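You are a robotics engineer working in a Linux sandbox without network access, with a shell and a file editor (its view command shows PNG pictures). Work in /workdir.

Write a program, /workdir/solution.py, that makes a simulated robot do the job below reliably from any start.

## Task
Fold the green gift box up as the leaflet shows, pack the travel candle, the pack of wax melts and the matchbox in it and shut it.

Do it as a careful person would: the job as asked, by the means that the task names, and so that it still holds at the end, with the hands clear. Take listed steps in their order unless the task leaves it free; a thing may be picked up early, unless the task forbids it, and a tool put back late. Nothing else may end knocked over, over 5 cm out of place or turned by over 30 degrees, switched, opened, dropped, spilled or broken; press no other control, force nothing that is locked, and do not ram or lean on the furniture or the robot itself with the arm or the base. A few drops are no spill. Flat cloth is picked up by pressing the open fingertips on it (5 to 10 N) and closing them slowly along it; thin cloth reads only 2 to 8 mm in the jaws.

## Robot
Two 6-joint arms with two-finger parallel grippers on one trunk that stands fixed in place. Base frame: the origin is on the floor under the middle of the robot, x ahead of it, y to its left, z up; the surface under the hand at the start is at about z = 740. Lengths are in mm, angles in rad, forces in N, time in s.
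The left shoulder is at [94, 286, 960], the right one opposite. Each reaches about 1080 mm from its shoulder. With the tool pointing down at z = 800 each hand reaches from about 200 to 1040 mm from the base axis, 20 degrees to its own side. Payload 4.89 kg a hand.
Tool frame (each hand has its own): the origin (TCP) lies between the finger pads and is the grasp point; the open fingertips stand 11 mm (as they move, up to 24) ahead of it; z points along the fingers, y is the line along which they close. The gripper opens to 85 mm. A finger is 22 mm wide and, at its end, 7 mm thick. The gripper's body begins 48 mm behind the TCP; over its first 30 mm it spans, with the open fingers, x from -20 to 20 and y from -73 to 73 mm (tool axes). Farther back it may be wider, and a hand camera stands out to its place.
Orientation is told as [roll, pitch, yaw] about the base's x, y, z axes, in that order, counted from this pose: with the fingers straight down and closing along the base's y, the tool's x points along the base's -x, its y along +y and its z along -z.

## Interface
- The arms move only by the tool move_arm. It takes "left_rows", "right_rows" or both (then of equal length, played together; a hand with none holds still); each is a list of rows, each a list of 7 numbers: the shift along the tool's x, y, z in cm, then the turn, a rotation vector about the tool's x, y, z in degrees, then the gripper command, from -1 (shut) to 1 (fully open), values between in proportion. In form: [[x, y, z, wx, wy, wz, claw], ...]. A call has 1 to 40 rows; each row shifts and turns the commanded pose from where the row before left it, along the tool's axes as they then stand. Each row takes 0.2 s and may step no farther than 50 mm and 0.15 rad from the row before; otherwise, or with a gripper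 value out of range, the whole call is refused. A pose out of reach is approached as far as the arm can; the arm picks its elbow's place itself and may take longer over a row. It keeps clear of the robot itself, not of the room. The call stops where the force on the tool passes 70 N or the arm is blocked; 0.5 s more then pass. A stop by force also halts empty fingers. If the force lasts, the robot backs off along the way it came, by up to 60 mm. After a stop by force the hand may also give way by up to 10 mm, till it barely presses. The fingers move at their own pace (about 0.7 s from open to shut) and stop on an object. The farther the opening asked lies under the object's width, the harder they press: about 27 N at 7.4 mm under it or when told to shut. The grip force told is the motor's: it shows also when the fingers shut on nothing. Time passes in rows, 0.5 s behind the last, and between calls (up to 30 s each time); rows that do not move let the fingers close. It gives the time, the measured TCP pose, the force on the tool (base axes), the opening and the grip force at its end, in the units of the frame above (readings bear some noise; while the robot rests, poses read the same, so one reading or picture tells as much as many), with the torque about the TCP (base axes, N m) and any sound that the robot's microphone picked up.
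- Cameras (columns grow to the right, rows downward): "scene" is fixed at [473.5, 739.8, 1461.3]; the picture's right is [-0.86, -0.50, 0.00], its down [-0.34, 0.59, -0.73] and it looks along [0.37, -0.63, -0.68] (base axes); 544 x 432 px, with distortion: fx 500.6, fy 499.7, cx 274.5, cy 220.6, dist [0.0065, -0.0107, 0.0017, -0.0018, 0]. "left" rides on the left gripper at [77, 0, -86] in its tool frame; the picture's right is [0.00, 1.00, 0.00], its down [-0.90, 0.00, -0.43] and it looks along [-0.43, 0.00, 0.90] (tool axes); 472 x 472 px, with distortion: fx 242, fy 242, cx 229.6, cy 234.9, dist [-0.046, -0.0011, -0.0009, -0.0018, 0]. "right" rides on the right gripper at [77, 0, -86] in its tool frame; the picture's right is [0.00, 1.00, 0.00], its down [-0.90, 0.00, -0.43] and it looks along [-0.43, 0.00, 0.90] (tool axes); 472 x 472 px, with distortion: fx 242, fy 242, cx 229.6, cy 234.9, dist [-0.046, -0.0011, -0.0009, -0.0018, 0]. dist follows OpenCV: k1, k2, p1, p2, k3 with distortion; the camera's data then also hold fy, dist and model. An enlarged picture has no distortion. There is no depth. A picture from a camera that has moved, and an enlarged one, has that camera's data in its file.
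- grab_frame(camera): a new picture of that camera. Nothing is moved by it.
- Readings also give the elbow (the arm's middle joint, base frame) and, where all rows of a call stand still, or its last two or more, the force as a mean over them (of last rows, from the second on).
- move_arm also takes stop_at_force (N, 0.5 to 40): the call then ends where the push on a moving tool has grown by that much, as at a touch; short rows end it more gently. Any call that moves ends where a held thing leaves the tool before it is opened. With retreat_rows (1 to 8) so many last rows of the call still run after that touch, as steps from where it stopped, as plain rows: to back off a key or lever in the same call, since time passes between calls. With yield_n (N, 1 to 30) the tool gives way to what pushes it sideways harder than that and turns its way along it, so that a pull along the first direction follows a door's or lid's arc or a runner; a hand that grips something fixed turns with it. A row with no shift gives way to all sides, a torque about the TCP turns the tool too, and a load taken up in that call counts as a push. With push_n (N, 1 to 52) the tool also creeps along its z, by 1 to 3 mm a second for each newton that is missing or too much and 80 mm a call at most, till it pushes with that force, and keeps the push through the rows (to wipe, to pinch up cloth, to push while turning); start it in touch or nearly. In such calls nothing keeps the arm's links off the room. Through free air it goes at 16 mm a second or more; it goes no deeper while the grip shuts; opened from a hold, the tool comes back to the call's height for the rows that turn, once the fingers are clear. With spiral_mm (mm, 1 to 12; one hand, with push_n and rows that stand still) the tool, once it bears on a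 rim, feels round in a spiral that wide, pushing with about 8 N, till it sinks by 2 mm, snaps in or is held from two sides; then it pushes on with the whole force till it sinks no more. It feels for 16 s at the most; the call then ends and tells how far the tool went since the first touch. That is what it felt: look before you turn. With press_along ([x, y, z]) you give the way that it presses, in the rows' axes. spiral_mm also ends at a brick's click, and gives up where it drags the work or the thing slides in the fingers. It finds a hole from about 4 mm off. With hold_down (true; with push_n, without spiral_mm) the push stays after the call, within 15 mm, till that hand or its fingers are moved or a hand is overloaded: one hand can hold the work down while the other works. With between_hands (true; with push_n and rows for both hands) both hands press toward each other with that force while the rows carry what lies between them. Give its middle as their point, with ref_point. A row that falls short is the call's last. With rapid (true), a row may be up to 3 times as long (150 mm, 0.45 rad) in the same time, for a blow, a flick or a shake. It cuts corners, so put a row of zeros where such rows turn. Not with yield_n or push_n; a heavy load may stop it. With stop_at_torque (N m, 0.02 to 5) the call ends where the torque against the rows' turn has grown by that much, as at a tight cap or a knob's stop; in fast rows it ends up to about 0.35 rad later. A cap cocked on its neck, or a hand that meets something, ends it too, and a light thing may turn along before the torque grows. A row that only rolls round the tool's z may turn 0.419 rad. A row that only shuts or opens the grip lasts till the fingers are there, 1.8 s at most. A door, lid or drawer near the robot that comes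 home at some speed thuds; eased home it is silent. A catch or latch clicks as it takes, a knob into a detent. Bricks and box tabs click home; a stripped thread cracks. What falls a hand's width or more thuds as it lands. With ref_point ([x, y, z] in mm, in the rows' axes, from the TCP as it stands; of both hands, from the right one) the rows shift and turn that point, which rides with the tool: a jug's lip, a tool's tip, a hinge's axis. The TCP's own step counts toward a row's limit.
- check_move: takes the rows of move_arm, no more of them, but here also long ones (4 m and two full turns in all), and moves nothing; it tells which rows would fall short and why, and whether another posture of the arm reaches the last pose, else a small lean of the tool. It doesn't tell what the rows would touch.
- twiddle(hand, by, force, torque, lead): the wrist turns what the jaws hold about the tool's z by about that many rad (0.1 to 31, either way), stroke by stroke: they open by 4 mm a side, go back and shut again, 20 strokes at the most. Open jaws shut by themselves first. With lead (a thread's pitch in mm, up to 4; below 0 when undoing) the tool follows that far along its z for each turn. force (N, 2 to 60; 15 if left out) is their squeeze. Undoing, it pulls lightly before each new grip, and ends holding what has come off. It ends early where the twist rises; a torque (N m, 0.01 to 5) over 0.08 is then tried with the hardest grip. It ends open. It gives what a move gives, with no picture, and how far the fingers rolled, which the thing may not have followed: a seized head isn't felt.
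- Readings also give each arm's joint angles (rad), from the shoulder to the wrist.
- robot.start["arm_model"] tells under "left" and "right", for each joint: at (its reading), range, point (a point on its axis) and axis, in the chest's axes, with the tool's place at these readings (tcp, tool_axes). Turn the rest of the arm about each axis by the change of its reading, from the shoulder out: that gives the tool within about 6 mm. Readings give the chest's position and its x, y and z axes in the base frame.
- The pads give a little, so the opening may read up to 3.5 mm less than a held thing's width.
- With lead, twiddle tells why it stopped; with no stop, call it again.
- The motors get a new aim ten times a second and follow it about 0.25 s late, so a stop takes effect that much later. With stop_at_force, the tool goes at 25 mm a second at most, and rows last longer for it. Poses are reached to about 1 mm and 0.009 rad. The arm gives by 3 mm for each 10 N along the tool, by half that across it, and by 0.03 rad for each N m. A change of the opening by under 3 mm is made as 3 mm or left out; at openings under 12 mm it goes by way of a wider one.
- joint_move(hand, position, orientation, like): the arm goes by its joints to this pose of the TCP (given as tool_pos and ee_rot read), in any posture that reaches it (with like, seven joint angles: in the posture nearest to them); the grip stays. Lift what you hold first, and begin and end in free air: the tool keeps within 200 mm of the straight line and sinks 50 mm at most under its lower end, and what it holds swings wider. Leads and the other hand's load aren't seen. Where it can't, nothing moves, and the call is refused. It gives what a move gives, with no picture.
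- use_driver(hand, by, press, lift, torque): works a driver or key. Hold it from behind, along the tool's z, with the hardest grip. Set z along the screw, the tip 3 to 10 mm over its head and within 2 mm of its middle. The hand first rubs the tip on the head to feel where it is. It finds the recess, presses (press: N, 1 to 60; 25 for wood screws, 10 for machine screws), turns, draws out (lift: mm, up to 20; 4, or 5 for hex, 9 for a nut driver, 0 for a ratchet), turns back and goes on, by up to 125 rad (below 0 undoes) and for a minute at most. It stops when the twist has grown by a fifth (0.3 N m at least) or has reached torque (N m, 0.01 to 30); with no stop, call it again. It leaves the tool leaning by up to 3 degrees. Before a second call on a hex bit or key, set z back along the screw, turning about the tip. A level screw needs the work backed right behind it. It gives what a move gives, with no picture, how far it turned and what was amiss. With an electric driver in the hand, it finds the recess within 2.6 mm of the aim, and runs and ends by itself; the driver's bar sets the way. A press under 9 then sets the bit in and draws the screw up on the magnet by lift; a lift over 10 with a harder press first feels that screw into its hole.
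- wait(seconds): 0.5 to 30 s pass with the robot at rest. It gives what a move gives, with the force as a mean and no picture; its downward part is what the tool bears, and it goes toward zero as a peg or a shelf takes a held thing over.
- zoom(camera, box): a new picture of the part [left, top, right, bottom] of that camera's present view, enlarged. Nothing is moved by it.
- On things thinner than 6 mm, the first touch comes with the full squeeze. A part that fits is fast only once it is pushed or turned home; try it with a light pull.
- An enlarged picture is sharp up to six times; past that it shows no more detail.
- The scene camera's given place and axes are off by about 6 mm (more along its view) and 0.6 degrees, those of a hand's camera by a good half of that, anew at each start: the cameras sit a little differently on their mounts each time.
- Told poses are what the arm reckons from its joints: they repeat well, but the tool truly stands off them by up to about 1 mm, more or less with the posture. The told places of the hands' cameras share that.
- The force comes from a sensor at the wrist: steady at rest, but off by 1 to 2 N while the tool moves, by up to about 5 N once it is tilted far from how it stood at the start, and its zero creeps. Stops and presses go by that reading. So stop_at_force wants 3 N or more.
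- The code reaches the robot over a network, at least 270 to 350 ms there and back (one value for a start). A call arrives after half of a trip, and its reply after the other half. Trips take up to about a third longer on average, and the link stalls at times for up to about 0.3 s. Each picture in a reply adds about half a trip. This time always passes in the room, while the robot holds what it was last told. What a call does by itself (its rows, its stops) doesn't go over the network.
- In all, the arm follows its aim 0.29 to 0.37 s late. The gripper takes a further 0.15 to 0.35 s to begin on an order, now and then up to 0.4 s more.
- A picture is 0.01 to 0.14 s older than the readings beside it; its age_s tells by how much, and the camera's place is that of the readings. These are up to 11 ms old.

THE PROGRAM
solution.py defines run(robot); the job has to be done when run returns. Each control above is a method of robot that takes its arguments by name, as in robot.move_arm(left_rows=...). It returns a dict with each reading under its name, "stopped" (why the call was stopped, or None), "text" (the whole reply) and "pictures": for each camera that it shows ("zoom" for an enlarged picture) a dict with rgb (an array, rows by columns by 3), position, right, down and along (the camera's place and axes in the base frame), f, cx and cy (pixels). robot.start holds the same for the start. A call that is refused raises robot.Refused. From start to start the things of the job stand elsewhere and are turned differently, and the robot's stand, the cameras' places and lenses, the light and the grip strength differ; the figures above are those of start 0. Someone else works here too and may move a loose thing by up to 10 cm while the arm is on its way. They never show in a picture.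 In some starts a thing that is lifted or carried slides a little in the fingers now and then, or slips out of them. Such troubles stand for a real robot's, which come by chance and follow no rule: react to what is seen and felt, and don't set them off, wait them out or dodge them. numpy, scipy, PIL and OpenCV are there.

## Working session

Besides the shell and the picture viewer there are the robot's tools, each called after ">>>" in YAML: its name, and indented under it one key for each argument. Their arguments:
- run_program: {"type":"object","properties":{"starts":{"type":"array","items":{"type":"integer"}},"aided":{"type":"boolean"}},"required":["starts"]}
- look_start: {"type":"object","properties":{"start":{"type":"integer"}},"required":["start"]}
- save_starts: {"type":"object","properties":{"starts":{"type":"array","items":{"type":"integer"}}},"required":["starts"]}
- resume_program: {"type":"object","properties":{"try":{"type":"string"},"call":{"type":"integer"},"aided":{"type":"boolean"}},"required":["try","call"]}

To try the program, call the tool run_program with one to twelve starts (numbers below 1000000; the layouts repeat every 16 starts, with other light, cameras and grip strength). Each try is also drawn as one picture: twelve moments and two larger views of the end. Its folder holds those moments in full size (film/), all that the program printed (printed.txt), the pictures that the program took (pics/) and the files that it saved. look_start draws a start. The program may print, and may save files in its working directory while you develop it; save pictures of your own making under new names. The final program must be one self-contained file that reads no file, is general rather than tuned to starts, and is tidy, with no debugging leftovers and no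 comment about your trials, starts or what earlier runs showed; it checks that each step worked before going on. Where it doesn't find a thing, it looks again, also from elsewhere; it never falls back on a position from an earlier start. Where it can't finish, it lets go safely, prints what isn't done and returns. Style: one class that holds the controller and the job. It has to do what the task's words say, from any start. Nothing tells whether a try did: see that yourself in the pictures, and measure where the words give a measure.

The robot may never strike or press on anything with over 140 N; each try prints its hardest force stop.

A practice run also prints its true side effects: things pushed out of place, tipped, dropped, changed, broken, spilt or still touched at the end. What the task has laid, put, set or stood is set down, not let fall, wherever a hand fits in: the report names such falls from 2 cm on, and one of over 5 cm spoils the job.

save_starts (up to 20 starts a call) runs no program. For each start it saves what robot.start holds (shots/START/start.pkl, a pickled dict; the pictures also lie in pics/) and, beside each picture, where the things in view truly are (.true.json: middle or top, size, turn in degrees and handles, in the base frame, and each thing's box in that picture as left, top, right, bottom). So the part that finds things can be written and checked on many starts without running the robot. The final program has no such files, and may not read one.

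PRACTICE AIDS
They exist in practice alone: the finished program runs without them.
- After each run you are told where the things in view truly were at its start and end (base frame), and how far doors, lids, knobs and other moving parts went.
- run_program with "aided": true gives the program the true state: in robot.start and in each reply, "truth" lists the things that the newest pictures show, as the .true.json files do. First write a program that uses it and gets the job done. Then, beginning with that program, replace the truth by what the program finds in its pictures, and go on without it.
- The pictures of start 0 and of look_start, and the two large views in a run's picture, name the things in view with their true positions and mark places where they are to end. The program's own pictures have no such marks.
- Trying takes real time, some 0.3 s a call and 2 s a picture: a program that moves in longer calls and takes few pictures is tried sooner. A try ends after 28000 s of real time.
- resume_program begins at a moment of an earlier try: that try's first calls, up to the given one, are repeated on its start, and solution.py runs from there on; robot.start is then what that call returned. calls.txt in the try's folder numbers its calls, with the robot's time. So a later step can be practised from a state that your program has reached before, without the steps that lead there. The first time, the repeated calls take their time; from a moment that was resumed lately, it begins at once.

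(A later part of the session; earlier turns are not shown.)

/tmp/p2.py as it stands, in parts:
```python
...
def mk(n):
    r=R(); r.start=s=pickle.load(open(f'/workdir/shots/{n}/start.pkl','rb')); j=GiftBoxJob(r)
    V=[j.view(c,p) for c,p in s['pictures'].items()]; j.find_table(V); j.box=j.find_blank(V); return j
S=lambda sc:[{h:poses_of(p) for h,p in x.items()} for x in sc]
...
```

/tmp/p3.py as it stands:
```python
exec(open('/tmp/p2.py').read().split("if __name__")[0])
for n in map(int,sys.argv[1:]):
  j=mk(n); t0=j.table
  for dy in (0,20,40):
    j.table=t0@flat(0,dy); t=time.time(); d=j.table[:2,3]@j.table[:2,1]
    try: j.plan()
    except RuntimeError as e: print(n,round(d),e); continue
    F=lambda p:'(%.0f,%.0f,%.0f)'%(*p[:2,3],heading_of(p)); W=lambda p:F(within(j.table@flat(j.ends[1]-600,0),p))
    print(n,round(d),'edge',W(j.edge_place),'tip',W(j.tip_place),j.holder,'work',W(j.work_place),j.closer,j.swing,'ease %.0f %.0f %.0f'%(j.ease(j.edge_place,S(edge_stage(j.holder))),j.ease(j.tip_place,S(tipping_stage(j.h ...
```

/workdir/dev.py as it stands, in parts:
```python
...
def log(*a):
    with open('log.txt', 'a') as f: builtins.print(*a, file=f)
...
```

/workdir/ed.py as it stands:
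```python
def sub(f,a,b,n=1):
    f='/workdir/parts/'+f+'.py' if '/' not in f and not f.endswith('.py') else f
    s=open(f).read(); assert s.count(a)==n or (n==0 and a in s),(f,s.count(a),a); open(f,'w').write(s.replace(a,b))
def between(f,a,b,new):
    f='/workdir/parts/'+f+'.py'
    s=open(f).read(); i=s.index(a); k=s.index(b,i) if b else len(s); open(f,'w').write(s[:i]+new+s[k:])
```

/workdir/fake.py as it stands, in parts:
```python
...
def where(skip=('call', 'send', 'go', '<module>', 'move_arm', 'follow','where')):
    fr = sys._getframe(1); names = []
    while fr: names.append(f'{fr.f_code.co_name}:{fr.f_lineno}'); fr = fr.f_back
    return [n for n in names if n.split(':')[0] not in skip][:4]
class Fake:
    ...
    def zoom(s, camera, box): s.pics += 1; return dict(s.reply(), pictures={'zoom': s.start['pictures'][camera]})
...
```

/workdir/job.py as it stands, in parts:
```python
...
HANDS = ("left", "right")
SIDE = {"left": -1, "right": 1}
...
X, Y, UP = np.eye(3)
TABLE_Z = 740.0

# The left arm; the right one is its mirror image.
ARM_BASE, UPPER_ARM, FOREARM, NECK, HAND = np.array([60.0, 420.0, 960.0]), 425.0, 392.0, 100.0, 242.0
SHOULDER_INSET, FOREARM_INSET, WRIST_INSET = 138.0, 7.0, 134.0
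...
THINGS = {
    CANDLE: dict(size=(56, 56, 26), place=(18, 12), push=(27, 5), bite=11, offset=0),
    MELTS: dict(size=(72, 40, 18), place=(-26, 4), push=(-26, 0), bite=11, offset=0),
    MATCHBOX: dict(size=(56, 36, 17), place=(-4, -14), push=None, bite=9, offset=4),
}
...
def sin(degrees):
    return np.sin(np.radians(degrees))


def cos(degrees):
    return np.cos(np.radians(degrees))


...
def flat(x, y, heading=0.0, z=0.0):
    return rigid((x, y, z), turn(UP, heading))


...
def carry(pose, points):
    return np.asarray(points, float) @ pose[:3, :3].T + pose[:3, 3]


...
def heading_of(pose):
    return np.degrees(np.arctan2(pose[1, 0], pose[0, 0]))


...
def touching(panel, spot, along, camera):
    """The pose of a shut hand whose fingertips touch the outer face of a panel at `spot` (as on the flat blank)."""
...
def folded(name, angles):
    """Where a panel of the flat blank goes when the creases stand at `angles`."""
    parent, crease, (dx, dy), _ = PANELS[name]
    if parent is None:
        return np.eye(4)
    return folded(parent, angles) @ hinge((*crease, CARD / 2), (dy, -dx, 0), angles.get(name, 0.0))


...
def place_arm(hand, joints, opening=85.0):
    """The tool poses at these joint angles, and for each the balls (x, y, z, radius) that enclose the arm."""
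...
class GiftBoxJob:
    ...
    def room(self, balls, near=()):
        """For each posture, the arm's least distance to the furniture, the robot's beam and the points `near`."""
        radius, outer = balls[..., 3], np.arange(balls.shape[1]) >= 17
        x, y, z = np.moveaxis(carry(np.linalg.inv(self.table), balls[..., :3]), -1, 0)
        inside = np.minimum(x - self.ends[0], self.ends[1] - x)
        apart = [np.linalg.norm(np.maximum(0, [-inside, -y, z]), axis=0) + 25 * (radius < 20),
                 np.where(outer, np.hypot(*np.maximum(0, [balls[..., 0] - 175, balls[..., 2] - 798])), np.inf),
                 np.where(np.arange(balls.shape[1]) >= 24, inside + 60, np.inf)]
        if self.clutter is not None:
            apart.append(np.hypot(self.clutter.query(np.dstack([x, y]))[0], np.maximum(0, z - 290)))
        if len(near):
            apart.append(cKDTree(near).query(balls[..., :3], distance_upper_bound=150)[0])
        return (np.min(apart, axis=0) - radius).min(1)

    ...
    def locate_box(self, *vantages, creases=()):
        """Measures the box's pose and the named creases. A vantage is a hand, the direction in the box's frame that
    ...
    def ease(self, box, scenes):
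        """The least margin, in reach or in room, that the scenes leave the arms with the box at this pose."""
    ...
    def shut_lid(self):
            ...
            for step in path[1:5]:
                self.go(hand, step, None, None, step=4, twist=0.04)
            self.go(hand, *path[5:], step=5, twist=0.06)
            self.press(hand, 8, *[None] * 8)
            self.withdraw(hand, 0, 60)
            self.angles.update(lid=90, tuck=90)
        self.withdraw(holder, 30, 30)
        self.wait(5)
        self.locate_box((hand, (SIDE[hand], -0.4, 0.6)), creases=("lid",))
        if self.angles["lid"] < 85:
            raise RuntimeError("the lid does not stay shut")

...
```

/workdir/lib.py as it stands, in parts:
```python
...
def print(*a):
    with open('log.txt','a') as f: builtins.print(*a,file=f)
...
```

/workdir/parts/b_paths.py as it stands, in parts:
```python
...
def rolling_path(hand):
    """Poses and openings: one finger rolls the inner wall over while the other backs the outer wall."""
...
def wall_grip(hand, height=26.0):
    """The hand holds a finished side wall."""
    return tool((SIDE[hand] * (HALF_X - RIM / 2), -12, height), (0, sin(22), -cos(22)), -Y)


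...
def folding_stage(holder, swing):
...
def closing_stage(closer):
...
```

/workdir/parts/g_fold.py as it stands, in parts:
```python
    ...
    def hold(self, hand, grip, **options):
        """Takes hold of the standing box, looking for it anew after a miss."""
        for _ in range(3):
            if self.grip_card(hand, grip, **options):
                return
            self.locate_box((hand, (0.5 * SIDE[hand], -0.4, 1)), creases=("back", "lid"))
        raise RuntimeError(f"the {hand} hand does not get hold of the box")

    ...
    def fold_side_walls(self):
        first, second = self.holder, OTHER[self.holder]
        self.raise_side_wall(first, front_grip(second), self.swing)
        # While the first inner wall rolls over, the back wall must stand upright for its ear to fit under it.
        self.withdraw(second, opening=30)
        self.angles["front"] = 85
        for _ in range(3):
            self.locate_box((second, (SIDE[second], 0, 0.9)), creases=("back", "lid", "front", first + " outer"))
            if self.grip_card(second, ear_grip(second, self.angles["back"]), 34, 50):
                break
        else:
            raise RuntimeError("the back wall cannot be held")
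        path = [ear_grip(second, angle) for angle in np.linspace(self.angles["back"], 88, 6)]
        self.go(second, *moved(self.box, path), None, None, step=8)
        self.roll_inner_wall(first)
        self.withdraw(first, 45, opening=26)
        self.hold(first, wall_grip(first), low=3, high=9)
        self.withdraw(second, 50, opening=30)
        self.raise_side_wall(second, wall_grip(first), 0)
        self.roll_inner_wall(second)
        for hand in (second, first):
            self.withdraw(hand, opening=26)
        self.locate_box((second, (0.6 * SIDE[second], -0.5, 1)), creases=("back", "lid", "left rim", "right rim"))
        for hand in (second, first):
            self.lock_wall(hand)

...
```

View /tmp/a.png

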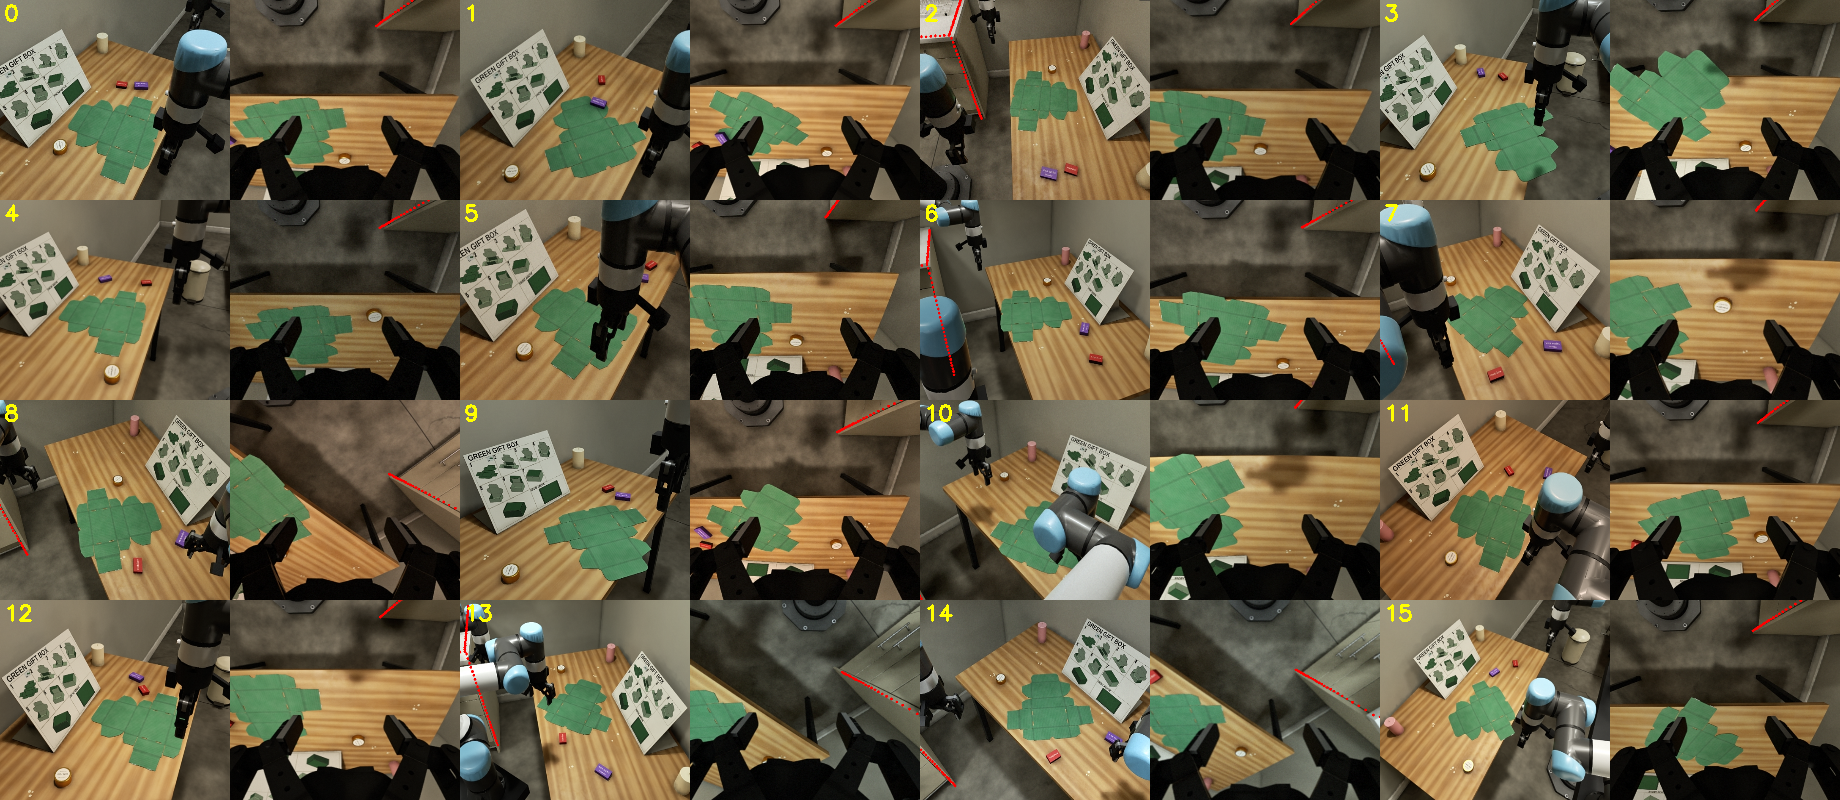

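```bash
cd /workdir; ./build; cat > solution.py <<'E'
import sys; sys.path.insert(0,'/workdir')
from dev import *
def run(robot):
    d,n,tr=pickle.load(open('/workdir/runs/036_start13/mark_4.pkl','rb'))
    q=np.delete(robot.start['left_joint angles'],2); balls=place_arm('left',q)[1][0]; P=carry(np.linalg.inv(d['table']),balls[:,:3])
    dist=np.linalg.norm(np.maximum(0,P-(d['ends'][0]+157,-348,165)),axis=1)-balls[:,3]
    for k in range(12,26): log(k,P[k],balls[k,3],round(dist[k]))
    log(robot.start['text'])
    r=robot.zoom(camera='scene',box=[0,0,200,200])
E
```

```text
(no output)
```

>>> resume_program:
  try: "036_start13"
  call: 198
  aided: true

```text
start 13: the program ran to its end; ended at 584 s after 1 calls; force stops 0; side effects: gift box right side is still touched; gift box right inner is still touched; picture: runs/039_start13/film.png
truly, at the start (base frame, mm): green gift box middle [639.0, -489.0, 741.0], turned -83.0 degrees; travel candle middle [901.0, -233.0, 753.0], turned 76.0 degrees; green gift box inside top [643.0, -489.0, 742.0], turned -83.0 degrees; pack of wax melts middle [407.0, -792.0, 749.0], turned -95.0 degrees; matchbox middle [459.0, -533.0, 748.0], turned 36.0 degrees; green gift box front wall middle [556.0, -499.0, 741.0], turned to 0.0 degrees (shut 90.0, open 0.0); green gift box left inner wall middle [617.0, -306.0, 741.0], turned to 0.0 degrees (shut 90.0, open 0.0); green gift box left front ear middle [544.0, -388.0, 741.0], turned to -0.0 degrees (shut 90.0, open 0.0); green gift box left wall top middle [621.0, -337.0, 741.0], turned to 0.0 degrees (shut 90.0, open 0.0); green gift box right front ear middle [570.0, -610.0, 741.0], turned to -0.0 degrees (shut 90.0, open 0.0); green gift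 box left outer wall middle [625.0, -369.0, 741.0], turned to -0.0 degrees (shut 90.0, open 0.0); green gift box right outer wall middle [653.0, -610.0, 741.0], turned to -0.0 degrees (shut 90.0, open 0.0); green gift box left back ear middle [707.0, -369.0, 741.0], turned to 0.0 degrees (shut 90.0, open 0.0); green gift box right wall top middle [657.0, -642.0, 741.0], turned to 0.0 degrees (shut 90.0, open 0.0)
truly, at the end (base frame, mm): green gift box middle [558.0, -375.0, 741.0], turned -106.0 degrees; travel candle middle [915.0, -159.0, 753.0], turned 76.0 degrees; green gift box inside top [562.0, -376.0, 742.0], turned -106.0 degrees; pack of wax melts middle [407.0, -792.0, 749.0], turned -95.0 degrees; matchbox middle [368.0, -600.0, 748.0], turned 36.0 degrees; green gift box right front ear middle [503.0, -452.0, 772.0], turned to 89.5 degrees (shut 90.0, open 0.0); green gift box right wall top middle [535.0, -461.0, 801.0], turned to 85.4 degrees (shut 90.0, open 0.0); green gift box right inner wall middle [535.0, -459.0, 772.0], turned to 95.1 degrees (shut 90.0, open 0.0); green gift box right outer wall middle [534.0, -463.0, 771.0], turned to 89.7 degrees (shut 90.0, open 0.0); green gift box right back ear middle [565.0, -469.0, 771.0], turned to 89.5 degrees (shut 90.0, open 0.0); green gift box front wall middle [504.0, -360.0, 771.0], turned to 84.0 degrees (shut 90.0, open 0.0); green gift box left inner wall middle [605.0, -207.0, 784.0], turned to 0.9 degrees (shut 90.0, open 0.0); green gift box right lid wing middle [588.0, -493.0, 854.0], turned to -0.4 degrees (shut 90.0, open 0.0); green gift box back wall middle [611.0, -390.0, 771.0], turned to 87.0 degrees (shut 90.0, open 0.0); green gift box left wall top middle [598.0, -234.0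, 769.0], turned to 1.0 degrees (shut 90.0, open 0.0); green gift box lid middle [616.0, -391.0, 853.0], turned to -0.5 degrees (shut 90.0, open 0.0)
truly, parts that move: green gift box front wall turns from 90 (shut) to 0 (open) degrees: 0 at the start, -16 to 140.5 on the way, 84 at the end; green gift box left inner wall turns from 90 (shut) to 0 (open) degrees: 0 at the start, 0 to 0.9 on the way, 0.9 at the end; green gift box left front ear turns from 90 (shut) to 0 (open) degrees: -0 at the start, -3.3 to 154.3 on the way, 91.5 at the end; green gift box left wall top turns from 90 (shut) to 0 (open) degrees: 0 at the start, 0 to 1 on the way, 1 at the end; green gift box right front ear turns from 90 (shut) to 0 (open) degrees: -0 at the start, -3.3 to 154.8 on the way, 89.5 at the end; green gift box left outer wall turns from 90 (shut) to 0 (open) degrees: -0 at the start, -0 to 0.6 on the way, 0.3 at the end; green gift box right outer wall turns from 90 (shut) to 0 (open) degrees: -0 at the start, -0.4 to 90.3 on the way, 89.7 at the end; green gift box left back ear turns from 90 (shut) to 0 (open) degrees: 0 at the start, 0 to 161.3 on the way, 89.9 at the end
```

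```bash
cd /workdir; head -16 runs/039_start13/log.txt | cut -c1-250; grep -n "joint\|elbow\|stop\|lean" runs/039_start13/log.txt | cut -c1-250;  ./sheet 1
```

```text
12 [-440.8 -446.2  375. ] 48.0 162
13 [-458.  -410.7  335.2] 48.0 122
14 [-475.1 -375.2  295.4] 48.0 82
15 [-492.3 -339.7  255.6] 48.0 43
16 [-509.4 -304.3  215.9] 48.0 19
17 [-522.9 -310.8  215.9] 45.0 18
18 [-480.3 -290.2  215.9] 45.0 32
19 [-437.7 -269.6  215.9] 45.0 48
20 [-395.1 -249.   215.9] 45.0 66
21 [-386.4 -267.   214.1] 45.0 51
22 [-412.4 -213.1  219.3] 45.0 100
23 [-438.4 -159.3  224.5] 45.0 153
24 [-459.4 -171.6  246.7] 43.0 151
25 [-437.1 -158.6  223.1] 43.0 155
clock: 583.3
left_tool_pos: [631.3, -109.6, 800.5]
22:left_joint angles: [0.335, 0.869, 0.0, 1.492, 2.447, 0.744, 0.079]
23:left_elbow: [364.1, 307.2, 1233.9]
30:right_joint angles: [-0.403, 0.372, 0.0, 2.527, 3.283, 1.522, -0.122]
31:right_elbow: [205.1, -473.9, 1356.0]
32:left joints allow a turn about the tool's z of: [3.142, -2.967]
33:the left forearm leant on something, up to 18 N
36:stops so far: 1
37:stopped in row 9 (left hand): the arm was blocked (forearm on something outside); the commanded pose is now the measured one
```

View /tmp/a.png

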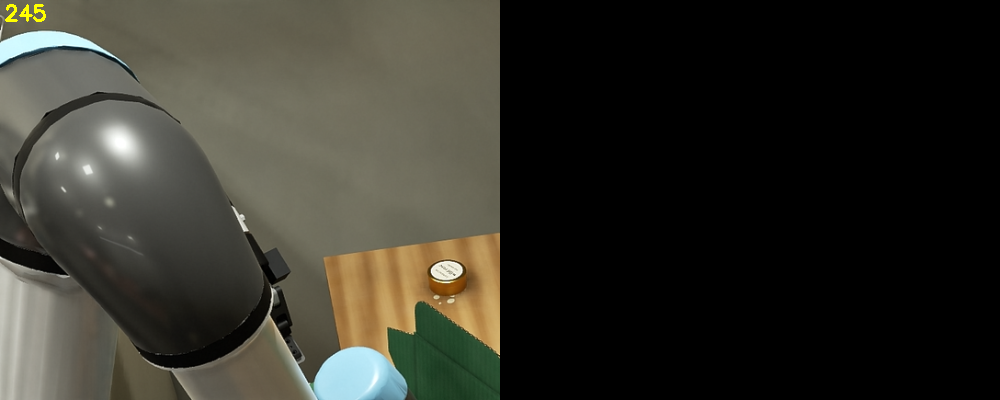

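```bash
cd /workdir; python3 - <<'E'
from ed import *
sub('a_head',"TABLE_Z = 740.0\n","TABLE_Z = 740.0\n# The upper corner of the kitchen counter, with some margin, from the near left corner of the table's top.\nCOUNTER = np.array([177.0, -328.0, 185.0])\n")
sub('c_move',"""                 np.where(outer,""","""                 np.linalg.norm(np.maximum(0, np.dstack([x - self.ends[0], y, z]) - COUNTER), axis=2),
                 np.where(outer,""")
sub('g_fold','''self.locate_box((hand, (0.5 * SIDE[hand], -0.4, 1)), creases=("back", "lid"))''','''self.locate_box((hand, (0.5 * SIDE[hand], -0.4, 1)), creases=("lid",))''')
sub('g_fold','''creases=("back", "lid", "left rim", "right rim")''','''creases=("lid", "left rim", "right rim")''')
sub('f_things','''creases=("back", "lid"))''','''creases=("lid",))''')
E
./build; sed -i 's/j.find_table(V); j.box/j.find_table(V); j.ends=vec(-555,638) if n==13 else j.ends; j.box/' /tmp/p2.py; (timeout 550 python3 /tmp/p3.py 13 8 & timeout 550 python3 /tmp/p3.py 14 3; wait)
```

```text
13 582 the table has no place where both hands can fold the box
13 602 the table has no place where both hands can fold the box
13 622 the table has no place where both hands can fold the box
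8 294 edge (161,26,0) tip (221,0,30) right work (191,105,50) left 0 ease 28 28 28 3s
8 314 edge (161,26,0) tip (221,-0,30) right work (221,105,45) left 0 ease 28 28 28 3s
8 334 edge (191,26,0) tip (221,-0,38) right work (191,105,45) left 0 ease 28 28 28 2s
14 595 edge (-52,26,-0) tip (68,0,52) right work (98,78,40) right 65 ease 28 28 27 8s
14 615 edge (-52,26,-0) tip (68,0,52) right work (68,78,40) right 65 ease 28 28 5 6s
14 635 the table has no place where both hands can fold the box
3 633 edge (18,26,0) tip (18,-20,-7) left work (18,105,0) left 30 ease 28 28 28 3s
3 653 edge (48,26,0) tip (48,-38,-7) left work (48,105,0) left 30 ease 28 28 28 4s
3 673 edge (48,26,0) tip (18,-38,-7) left work (48,78,0) left 30 ease 28 19 28 7s
```

```bash
cd /workdir; cat > /tmp/p4.py <<'E'
exec(open('/tmp/p2.py').read().split("if __name__")[0])
n=int(sys.argv[1]); j=mk(n); j.table=j.table@flat(0,float(sys.argv[2])); print('d',j.table[:2,3]@j.table[:2,1],j.ends,[carry(np.linalg.inv(j.table),ARM_BASE*(1,-SIDE[h],1)).round() for h in HANDS])
st=S(folding_stage('right',65)+closing_stage('right'))
names='front142 tiltL tiltR bothfront sideR eargrip rollR side+rollL earsL rimL earsR rimR wingL wingR+tuck shut pack'.split()
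xs=np.arange(-165,200,30); hs=(60,50,40,30,20,10)
M=np.array([[[j.ease(j.table@flat(x,68,h),[sc]) for x in xs] for h in hs] for sc in st])
f=lambda v:'  .' if v>=27.5 else ' --' if not np.isfinite(v) else '%3d'%max(v,-99)
for group in (range(0,4),range(4,8),range(8,12),range(12,16)):
    print(' | '.join(names[k].ljust(3*len(xs)) for k in group))
    for i,h in enumerate(hs): print(' | '.join(''.join(f(v) for v in M[k,i]) for k in group),h)
print(xs)
E
python3 /tmp/p4.py 13 15
```

```text
d 596.891128916367 [-555.  638.] [array([-249., -845.,  220.]), array([ 355., -262.,  220.])]
front142                                | tiltL                                   | tiltR                                   | bothfront                              
  .  .  .  .  .  .  .  .  .  .  .  .  . |  26 15 -- -- -- -- -- -- -- -- -- -- -- |   .  .  .  .  .  .  .  .  .  . -- -- -- |   .  .  .  .  .  .  .  .  .  .  . 18 -7 60
  .  .  .  .  .  .  .  .  .  .  .  .  . |   .  .  . 22  7 -- -- -- -- -- -- -- -- |   .  .  .  .  .  .  .  .  .  . -- -- -- |   .  .  .  .  .  .  .  .  .  .  .  . 15 50
  .  .  .  .  .  .  .  .  .  .  .  .  . |   .  .  .  .  . 20 -- -- -- -- -- -- -- |   .  .  .  .  .  .  .  .  .  .  . -- -- |   .  .  .  .  .  .  .  .  .  .  .  .  . 40
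  .  .  .  .  .  .  .  .  .  .  .  .  . |   .  .  .  .  .  . 19 -- -- -- -- -- -- |   .  .  .  .  .  .  .  .  .  .  . -- -- |   .  .  .  .  .  .  .  .  .  .  .  .  . 30
  .  .  .  .  .  .  .  .  .  .  .  .  . |   .  .  .  .  .  .  . 15 -- -- -- -- -- |   .  .  .  .  .  .  .  .  . -- -- -- -- |   .  .  .  .  .  .  .  .  .  .  .  .  . 20
  .  .  .  .  .  .  .  .  .  .  .  .  . |   .  .  .  .  .  .  . 19 -- -- -- -- -- |   .  .  .  .  .  .  .  .  . -- -- -- -- |   .  .  .  .  .  .  .  .  .  .  .  .  . 10
sideR                                   | eargrip                                 | rollR                                   | side+rollL                             
  .  .  .  .  .  .  .  .  .  .  . 16 -8 |   .  .  .  .  .  .  .  .  .  . 17 -- -- |   . 27 23 18 14 10  6  2  0 -3-15-36 -- | -48-48-48-48-45-29 -6 17  .  . 10 -- -- 60
  .  .  .  .  .  .  .  .  .  .  .  . 15 |   .  .  .  .  .  .  .  .  . 24  9 -- -- |   .  .  .  .  . 24 18 13  8  4 -1-26-49 | -48-48-48-48-48-48-47-35-11 12  7 -- -- 50
  .  .  .  .  .  .  .  .  .  .  .  .  . |   .  .  .  .  .  .  .  . 24 10 -- -- -- |   .  .  .  .  .  .  .  . 21 15  9 -7-31 | -48-48-48-48-48-48-48-48-46-34 -- -- -- 40
  .  .  .  .  .  .  .  .  .  .  .  .  . |   .  .  .  .  .  .  . 18 -- -- -- -- -- |   .  .  .  .  .  .  .  .  .  . -- -- -- | -30-33-35-34-31-28-24-19-22 -- -- -- -- 30
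  .  .  .  .  .  .  .  .  .  .  .  .  4 |   .  .  . 26 21 15 -- -- -- -- -- -- -- |   .  .  .  .  .  .  .  .  . -- -- -- -- | -48-18 11 25 25 25 25 17 -- -- -- -- -- 20
  .  .  .  .  .  .  .  .  .  .  . 12-17 |   9  9  7 -- -- -- -- -- -- -- -- -- -- |   .  .  .  .  .  .  .  . -- -- -- -- -- | -70-40-10 19 26 19 10 -- -- -- -- -- -- 10
earsL                                   | rimL                                    | earsR                                   | rimR                                   
-48-48-42-36-29-19-14 -2 17  7-21-50-76 |   .  .  .  .  .  .  .  .  .  .  .  .  . |   .  .  .  .  .  .  .  .  .  . -- -- -- |   .  .  .  .  .  .  .  .  .  .  .  .  . 60
-42-37-31-25-14 -7  2  9 19  . 23 -4-31 |   .  .  .  .  .  .  .  .  .  .  .  .  . |   .  .  .  .  .  .  .  .  .  .  .  . -- |   .  .  .  .  .  .  .  .  .  .  .  .  . 50
-24-19-20-17 -7 -2 12 25  .  .  .  . 12 |   .  .  .  .  .  .  .  .  .  .  .  .  . |   .  .  .  .  .  .  .  .  .  .  .  .  . |   .  .  .  .  .  .  .  .  .  .  .  .  . 40
-13-12-11 -9 -5  7 21  .  .  .  .  .  . |   .  .  .  .  .  .  .  .  .  .  .  . 14 |   .  .  .  .  .  .  .  .  .  .  .  .  . |   .  .  .  .  .  .  .  .  .  .  .  .  . 30
 -- -- -- -- --  8 12 14 14 12  9 -- -- |   .  .  .  .  .  .  .  .  .  . 18 -- -- |   .  .  .  .  .  .  . -- -- -- --  .  . |   .  .  .  .  .  .  .  .  .  .  .  .  . 20
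 -- -- -- -- -- -- -- -- -- -- -- -- -- |   .  .  .  .  .  . 24 17  9 -- -- -- -- |   .  .  .  . -- -- -- -- -- -- -- -- -- |   .  .  .  .  .  .  .  .  .  .  .  .  . 10
wingL                                   | wingR+tuck                              | shut                                    | pack                                   
-23-18-11 -7  0 17 27  .  .  .  .  7-19 |   8  3  0 -5-10 -- -- -- -- -- -- -- -- |   .  .  .  .  .  .  .  .  .  .  . -- -- |   .  .  .  .  .  .  .  .  .  .  .  .  . 60
 -7 -2  2  8 20  .  .  .  .  .  .  . 25 |  27 22 17 12  6  0 -5 -- -- -- -- -- -- |   .  .  .  .  .  .  .  . -- -- -- -- -- |   .  .  .  .  .  .  .  .  .  .  .  .  . 50
  6  8 11 22  .  .  .  .  .  .  .  .  . |   .  .  .  . 26 19 12  5 -- -- -- -- -- |   .  .  .  .  .  .  .  . -- -- -- -- -- |   .  .  .  .  .  .  .  .  .  .  .  .  . 40
 -- -- -- 15 24  .  .  .  .  . -- -- -- |   .  .  .  .  .  .  . 25 16  8 -- -- -- |   .  .  .  .  .  .  .  . -- -- -- -- -- |   .  .  .  .  .  .  .  .  .  .  .  .  . 30
 -- -- -- -- -- -- -- -- -- -- -- -- -- |   .  .  .  .  .  .  .  .  .  . -- -- -- |   .  .  .  .  .  .  .  . -- -- -- -- -- |   .  .  .  .  .  .  .  .  .  .  .  .  . 20
 -- -- -- -- -- -- -- -- -- -- -- -- -- |   .  .  .  .  .  .  .  .  .  . -- -- -- |   .  .  .  .  .  .  .  .  . -- -- -- -- |   .  .  .  .  .  .  .  .  .  .  .  .  . 10
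[-165 -135 -105  -75  -45  -15   15   45   75  105  135  165  195]
```

```bash
cd /workdir; cat > /tmp/p5.py <<'E'
exec(open('/tmp/p2.py').read().split("if __name__")[0])
n=int(sys.argv[1]); j=mk(n); j.table=j.table@flat(0,float(sys.argv[2]))
def swp(hand,lean,skew):
    side, path = SIDE[hand], []
    for outer, curl, spot in [(12, 0, 262), (12, 0, 200), (30, 3, 200), (45, 12, 195), (55, 12, 170), (65, 0, 140),(80, 0, 134), (91, 0, 134)]:
        angles = {hand + " outer": outer, hand + " rim": curl, hand + " inner": curl}
        panel = folded(hand + (" inner" if spot > 155 else " outer"), angles)
        path.append(touching(panel, (side * spot, 0), (-side * sin(lean), -skew, -cos(lean)), -Y))
    path[0][2, 3] = path[1][2, 3] = path[1][2, 3] + 3
    return path
V=[('roll',rolling_path('left'))]+[(f'{l},{s}',swp('left',l,s)) for l,s in ((48,0),(48,.15),(48,.3),(40,0),(40,.15),(35,0),(35,.15))]
st=S([{'right':[wall_grip('right')],'left':p} for _,p in V]); names=[a for a,_ in V]
xs=np.arange(-165,200,30); hs=(50,40,35,30,25,20)
M=np.array([[[j.ease(j.table@flat(x,68,h),[sc]) for x in xs] for h in hs] for sc in st])
f=lambda v:'  .' if v>=27.5 else ' --' if not np.isfinite(v) else '%3d'%max(v,-99)
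for group in (range(0,4),range(4,8)):
    print(' | '.join(names[k].ljust(3*len(xs)) for k in group))
    for i,h in enumerate(hs): print(' | '.join(''.join(f(v) for v in M[k,i]) for k in group),h)
print(xs)
E
python3 /tmp/p5.py 13 15
```

```text
roll                                    | 48,0                                    | 48,0.15                                 | 48,0.3                                 
-47-48-48-48-48-45-20  3  . 23  7 -- -- | -48-48-48-48-48-48-47-35-11 12  .  .  . | -48-48-48-48-48-48-48-46-34-10 13  .  . | -37-42-47-48-48-48-48-48-45-30 -6 17  . 50
-28-32-34-35-33-27-21-13  5 16 -- -- -- | -48-48-48-48-48-48-48-48-46-34 -9 14  . | -33-37-41-45-48-48-48-48-45-39-25  0 25 | -15-18-21-23-25-26-24-21-17-13-10  4 25 40
-11-13-13-12 -9 -5  0  2 13 11 -- -- -- | -43-47-48-48-48-48-48-47-43-37-24  0 25 | -20-23-26-28-29-28-24-20-15-17-14  2 23 | -31 -1 11 10 10 11 11  9  7  6  5 13  . 35
 13 13 13 15 17 17 16 16 19 -- -- -- -- | -30-33-35-34-31-28-24-19-22-24-19 -- -- | -32 -2  7  7  7  8  6  5  3  3  3 -- -- | -47-17 12  .  .  .  .  .  .  .  . -- -- 30
  .  .  .  .  .  .  . 24 12 -- -- -- -- | -32 -2  1  2  1  0 -1 -2 -2 -1 -- -- -- | -48-18 11  .  .  .  .  .  .  . -- -- -- | -60-30  0  .  .  .  .  .  .  . -- -- -- 25
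 23  .  .  .  .  .  . 17 -- -- -- -- -- | -48-18 11 25 25 25 25 26 26 -- -- -- -- | -61-31 -1  .  .  .  .  .  . -- -- -- -- |  ---38 -8 21  .  .  .  .  . -- -- -- -- 20
40,0                                    | 40,0.15                                 | 35,0                                    | 35,0.15                                
-45-45-48-48-48-48-45-22  1 25  .  .  . | -26-30-33-37-40-44-47-45-22  1 26  .  . | -27-28-30-33-35-38-34-13 10  .  .  .  . | -10-13-16-19-22-25-28-27-10 11  .  .  . 50
-27-30-33-36-40-43-46-48-42-18  6  .  . | -10-13-16-20-23-25-26-26-24-19 -1 21  . | -12-15-17-20-23-26-28-30-24 -3 20  .  . |   3  1  0 -2 -4 -5 -5 -5 -3  2 18  .  . 40
-19-22-25-29-31-33-33-31-26-19  0 22  . |   4  2  1  0  0  0  0  2  5  9 15  .  . |  -5 -8-10-11-12-13-12-11 -8  0 17  .  . |  20 19 18 18 18 18 19 21 23 26  .  .  . 35
 -5 -6 -7 -8 -8 -6 -4 -1  2  6 14 -- -- |  -8 21  .  .  .  .  .  .  .  .  . -- -- |  10  9  8  8  9 10 12 15 18 22  . -- -- |   7  .  .  .  .  .  .  .  .  .  . -- -- 30
 -6 21 22 22 24 24 23 23 23 24 -- -- -- | -23  6  .  .  .  .  .  .  .  . -- -- -- |  11  .  .  .  .  .  .  .  .  . -- -- -- |  -6 23  .  .  .  .  .  .  .  . -- -- -- 25
-21  8  .  .  .  .  .  .  . -- -- -- -- | -35 -5 24  .  .  .  .  .  . -- -- -- -- |  -3 26  .  .  .  .  .  .  . -- -- -- -- | -17 12  .  .  .  .  .  .  . -- -- -- -- 20
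[-165 -135 -105  -75  -45  -15   15   45   75  105  135  165  195]
```

```bash
cd /workdir; cat > /tmp/p6.py <<'E'
exec(open('/tmp/p2.py').read().split("if __name__")[0])
import json
for n in list(range(16))+[24,29,30]:
    j=mk(n); T=np.linalg.inv(j.table@flat(j.ends[1]-600,0)); th={}
    for c in ('scene','left','right'):
        for t in json.load(open(f'/workdir/shots/{n}/pics/000_{c}.true.json'))['things']: th[t['name']]=t
    print(n,round(heading_of(j.table)),'origin',carry(T,(0,0,0))[:2].round(),'blank',carry(T,th['green gift box']['centre'])[:2].round(),*[carry(T,th[k]['centre'])[:2].round() for k in THINGS if k in th])
E
python3 /tmp/p6.py
```

```text
0 -90 origin [ 199. -583.] blank [  7. 141.] [-205.  351.] [291. 223.] [245. 316.]
1 -90 origin [ 200. -585.] blank [-16. 185.] [-307.  386.] [180. 287.] [335. 355.]
2 -90 origin [ 209. -626.] blank [-29. 139.] [-229.  298.] [401. 180.] [396. 282.]
3 -91 origin [ 186. -633.] blank [ 21. 145.] [-309.  353.] [357. 416.] [360. 279.]
4 -90 origin [ 225. -580.] blank [ 15. 179.] [-276.   97.] [295. 368.] [335. 131.]
5 -90 origin [ 253. -590.] blank [-27. 160.] [-253.  318.] [323. 126.] [437. 115.]
6 -91 origin [ 205. -623.] blank [-23. 118.] [-252.  357.] [212. 384.] [398. 342.]
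7 -91 origin [ 166. -582.] blank [ 99. 197.] [-217.  155.] [359. 411.] [358. 144.]
8 -134 origin [ 739. -294.] blank [ 73. 110.] [-122.  295.] [303. 397.] [313. 160.]
9 -90 origin [ 198. -626.] blank [ 62. 207.] [-321.  294.] [309. 211.] [332. 306.]
10 -90 origin [ 142. -588.] blank [ 53. 141.] [-415.  320.] [308. 167.] [423.  52.]
11 -90 origin [ 145. -580.] blank [-63. 168.] [-339.  261.] [327. 142.] [204. 330.]
12 -90 origin [ 153. -585.] blank [134. 136.] [-232.  353.] [418. 329.] [329. 259.]
13 -134 origin [  57. -582.] blank [-35. 218.] [-401.  228.] [344. 261.] [122. 119.]
14 -134 origin [ 248. -595.] blank [-23. 198.] [-373.  176.] [272. 313.] [117.  63.]
15 -90 origin [ 150. -576.] blank [-37. 181.] [-396.  113.] [211. 301.] [365. 201.]
24 -134 origin [ 746. -293.] blank [ 77. 107.] [-119.  291.] [305. 396.] [316. 159.]
29 -134 origin [  39. -580.] blank [-57. 219.] [-423.  228.] [322. 265.] [100. 121.]
30 -134 origin [ 239. -576.] blank [-39. 214.] [-388.  190.] [256. 331.] [103.  80.]
```

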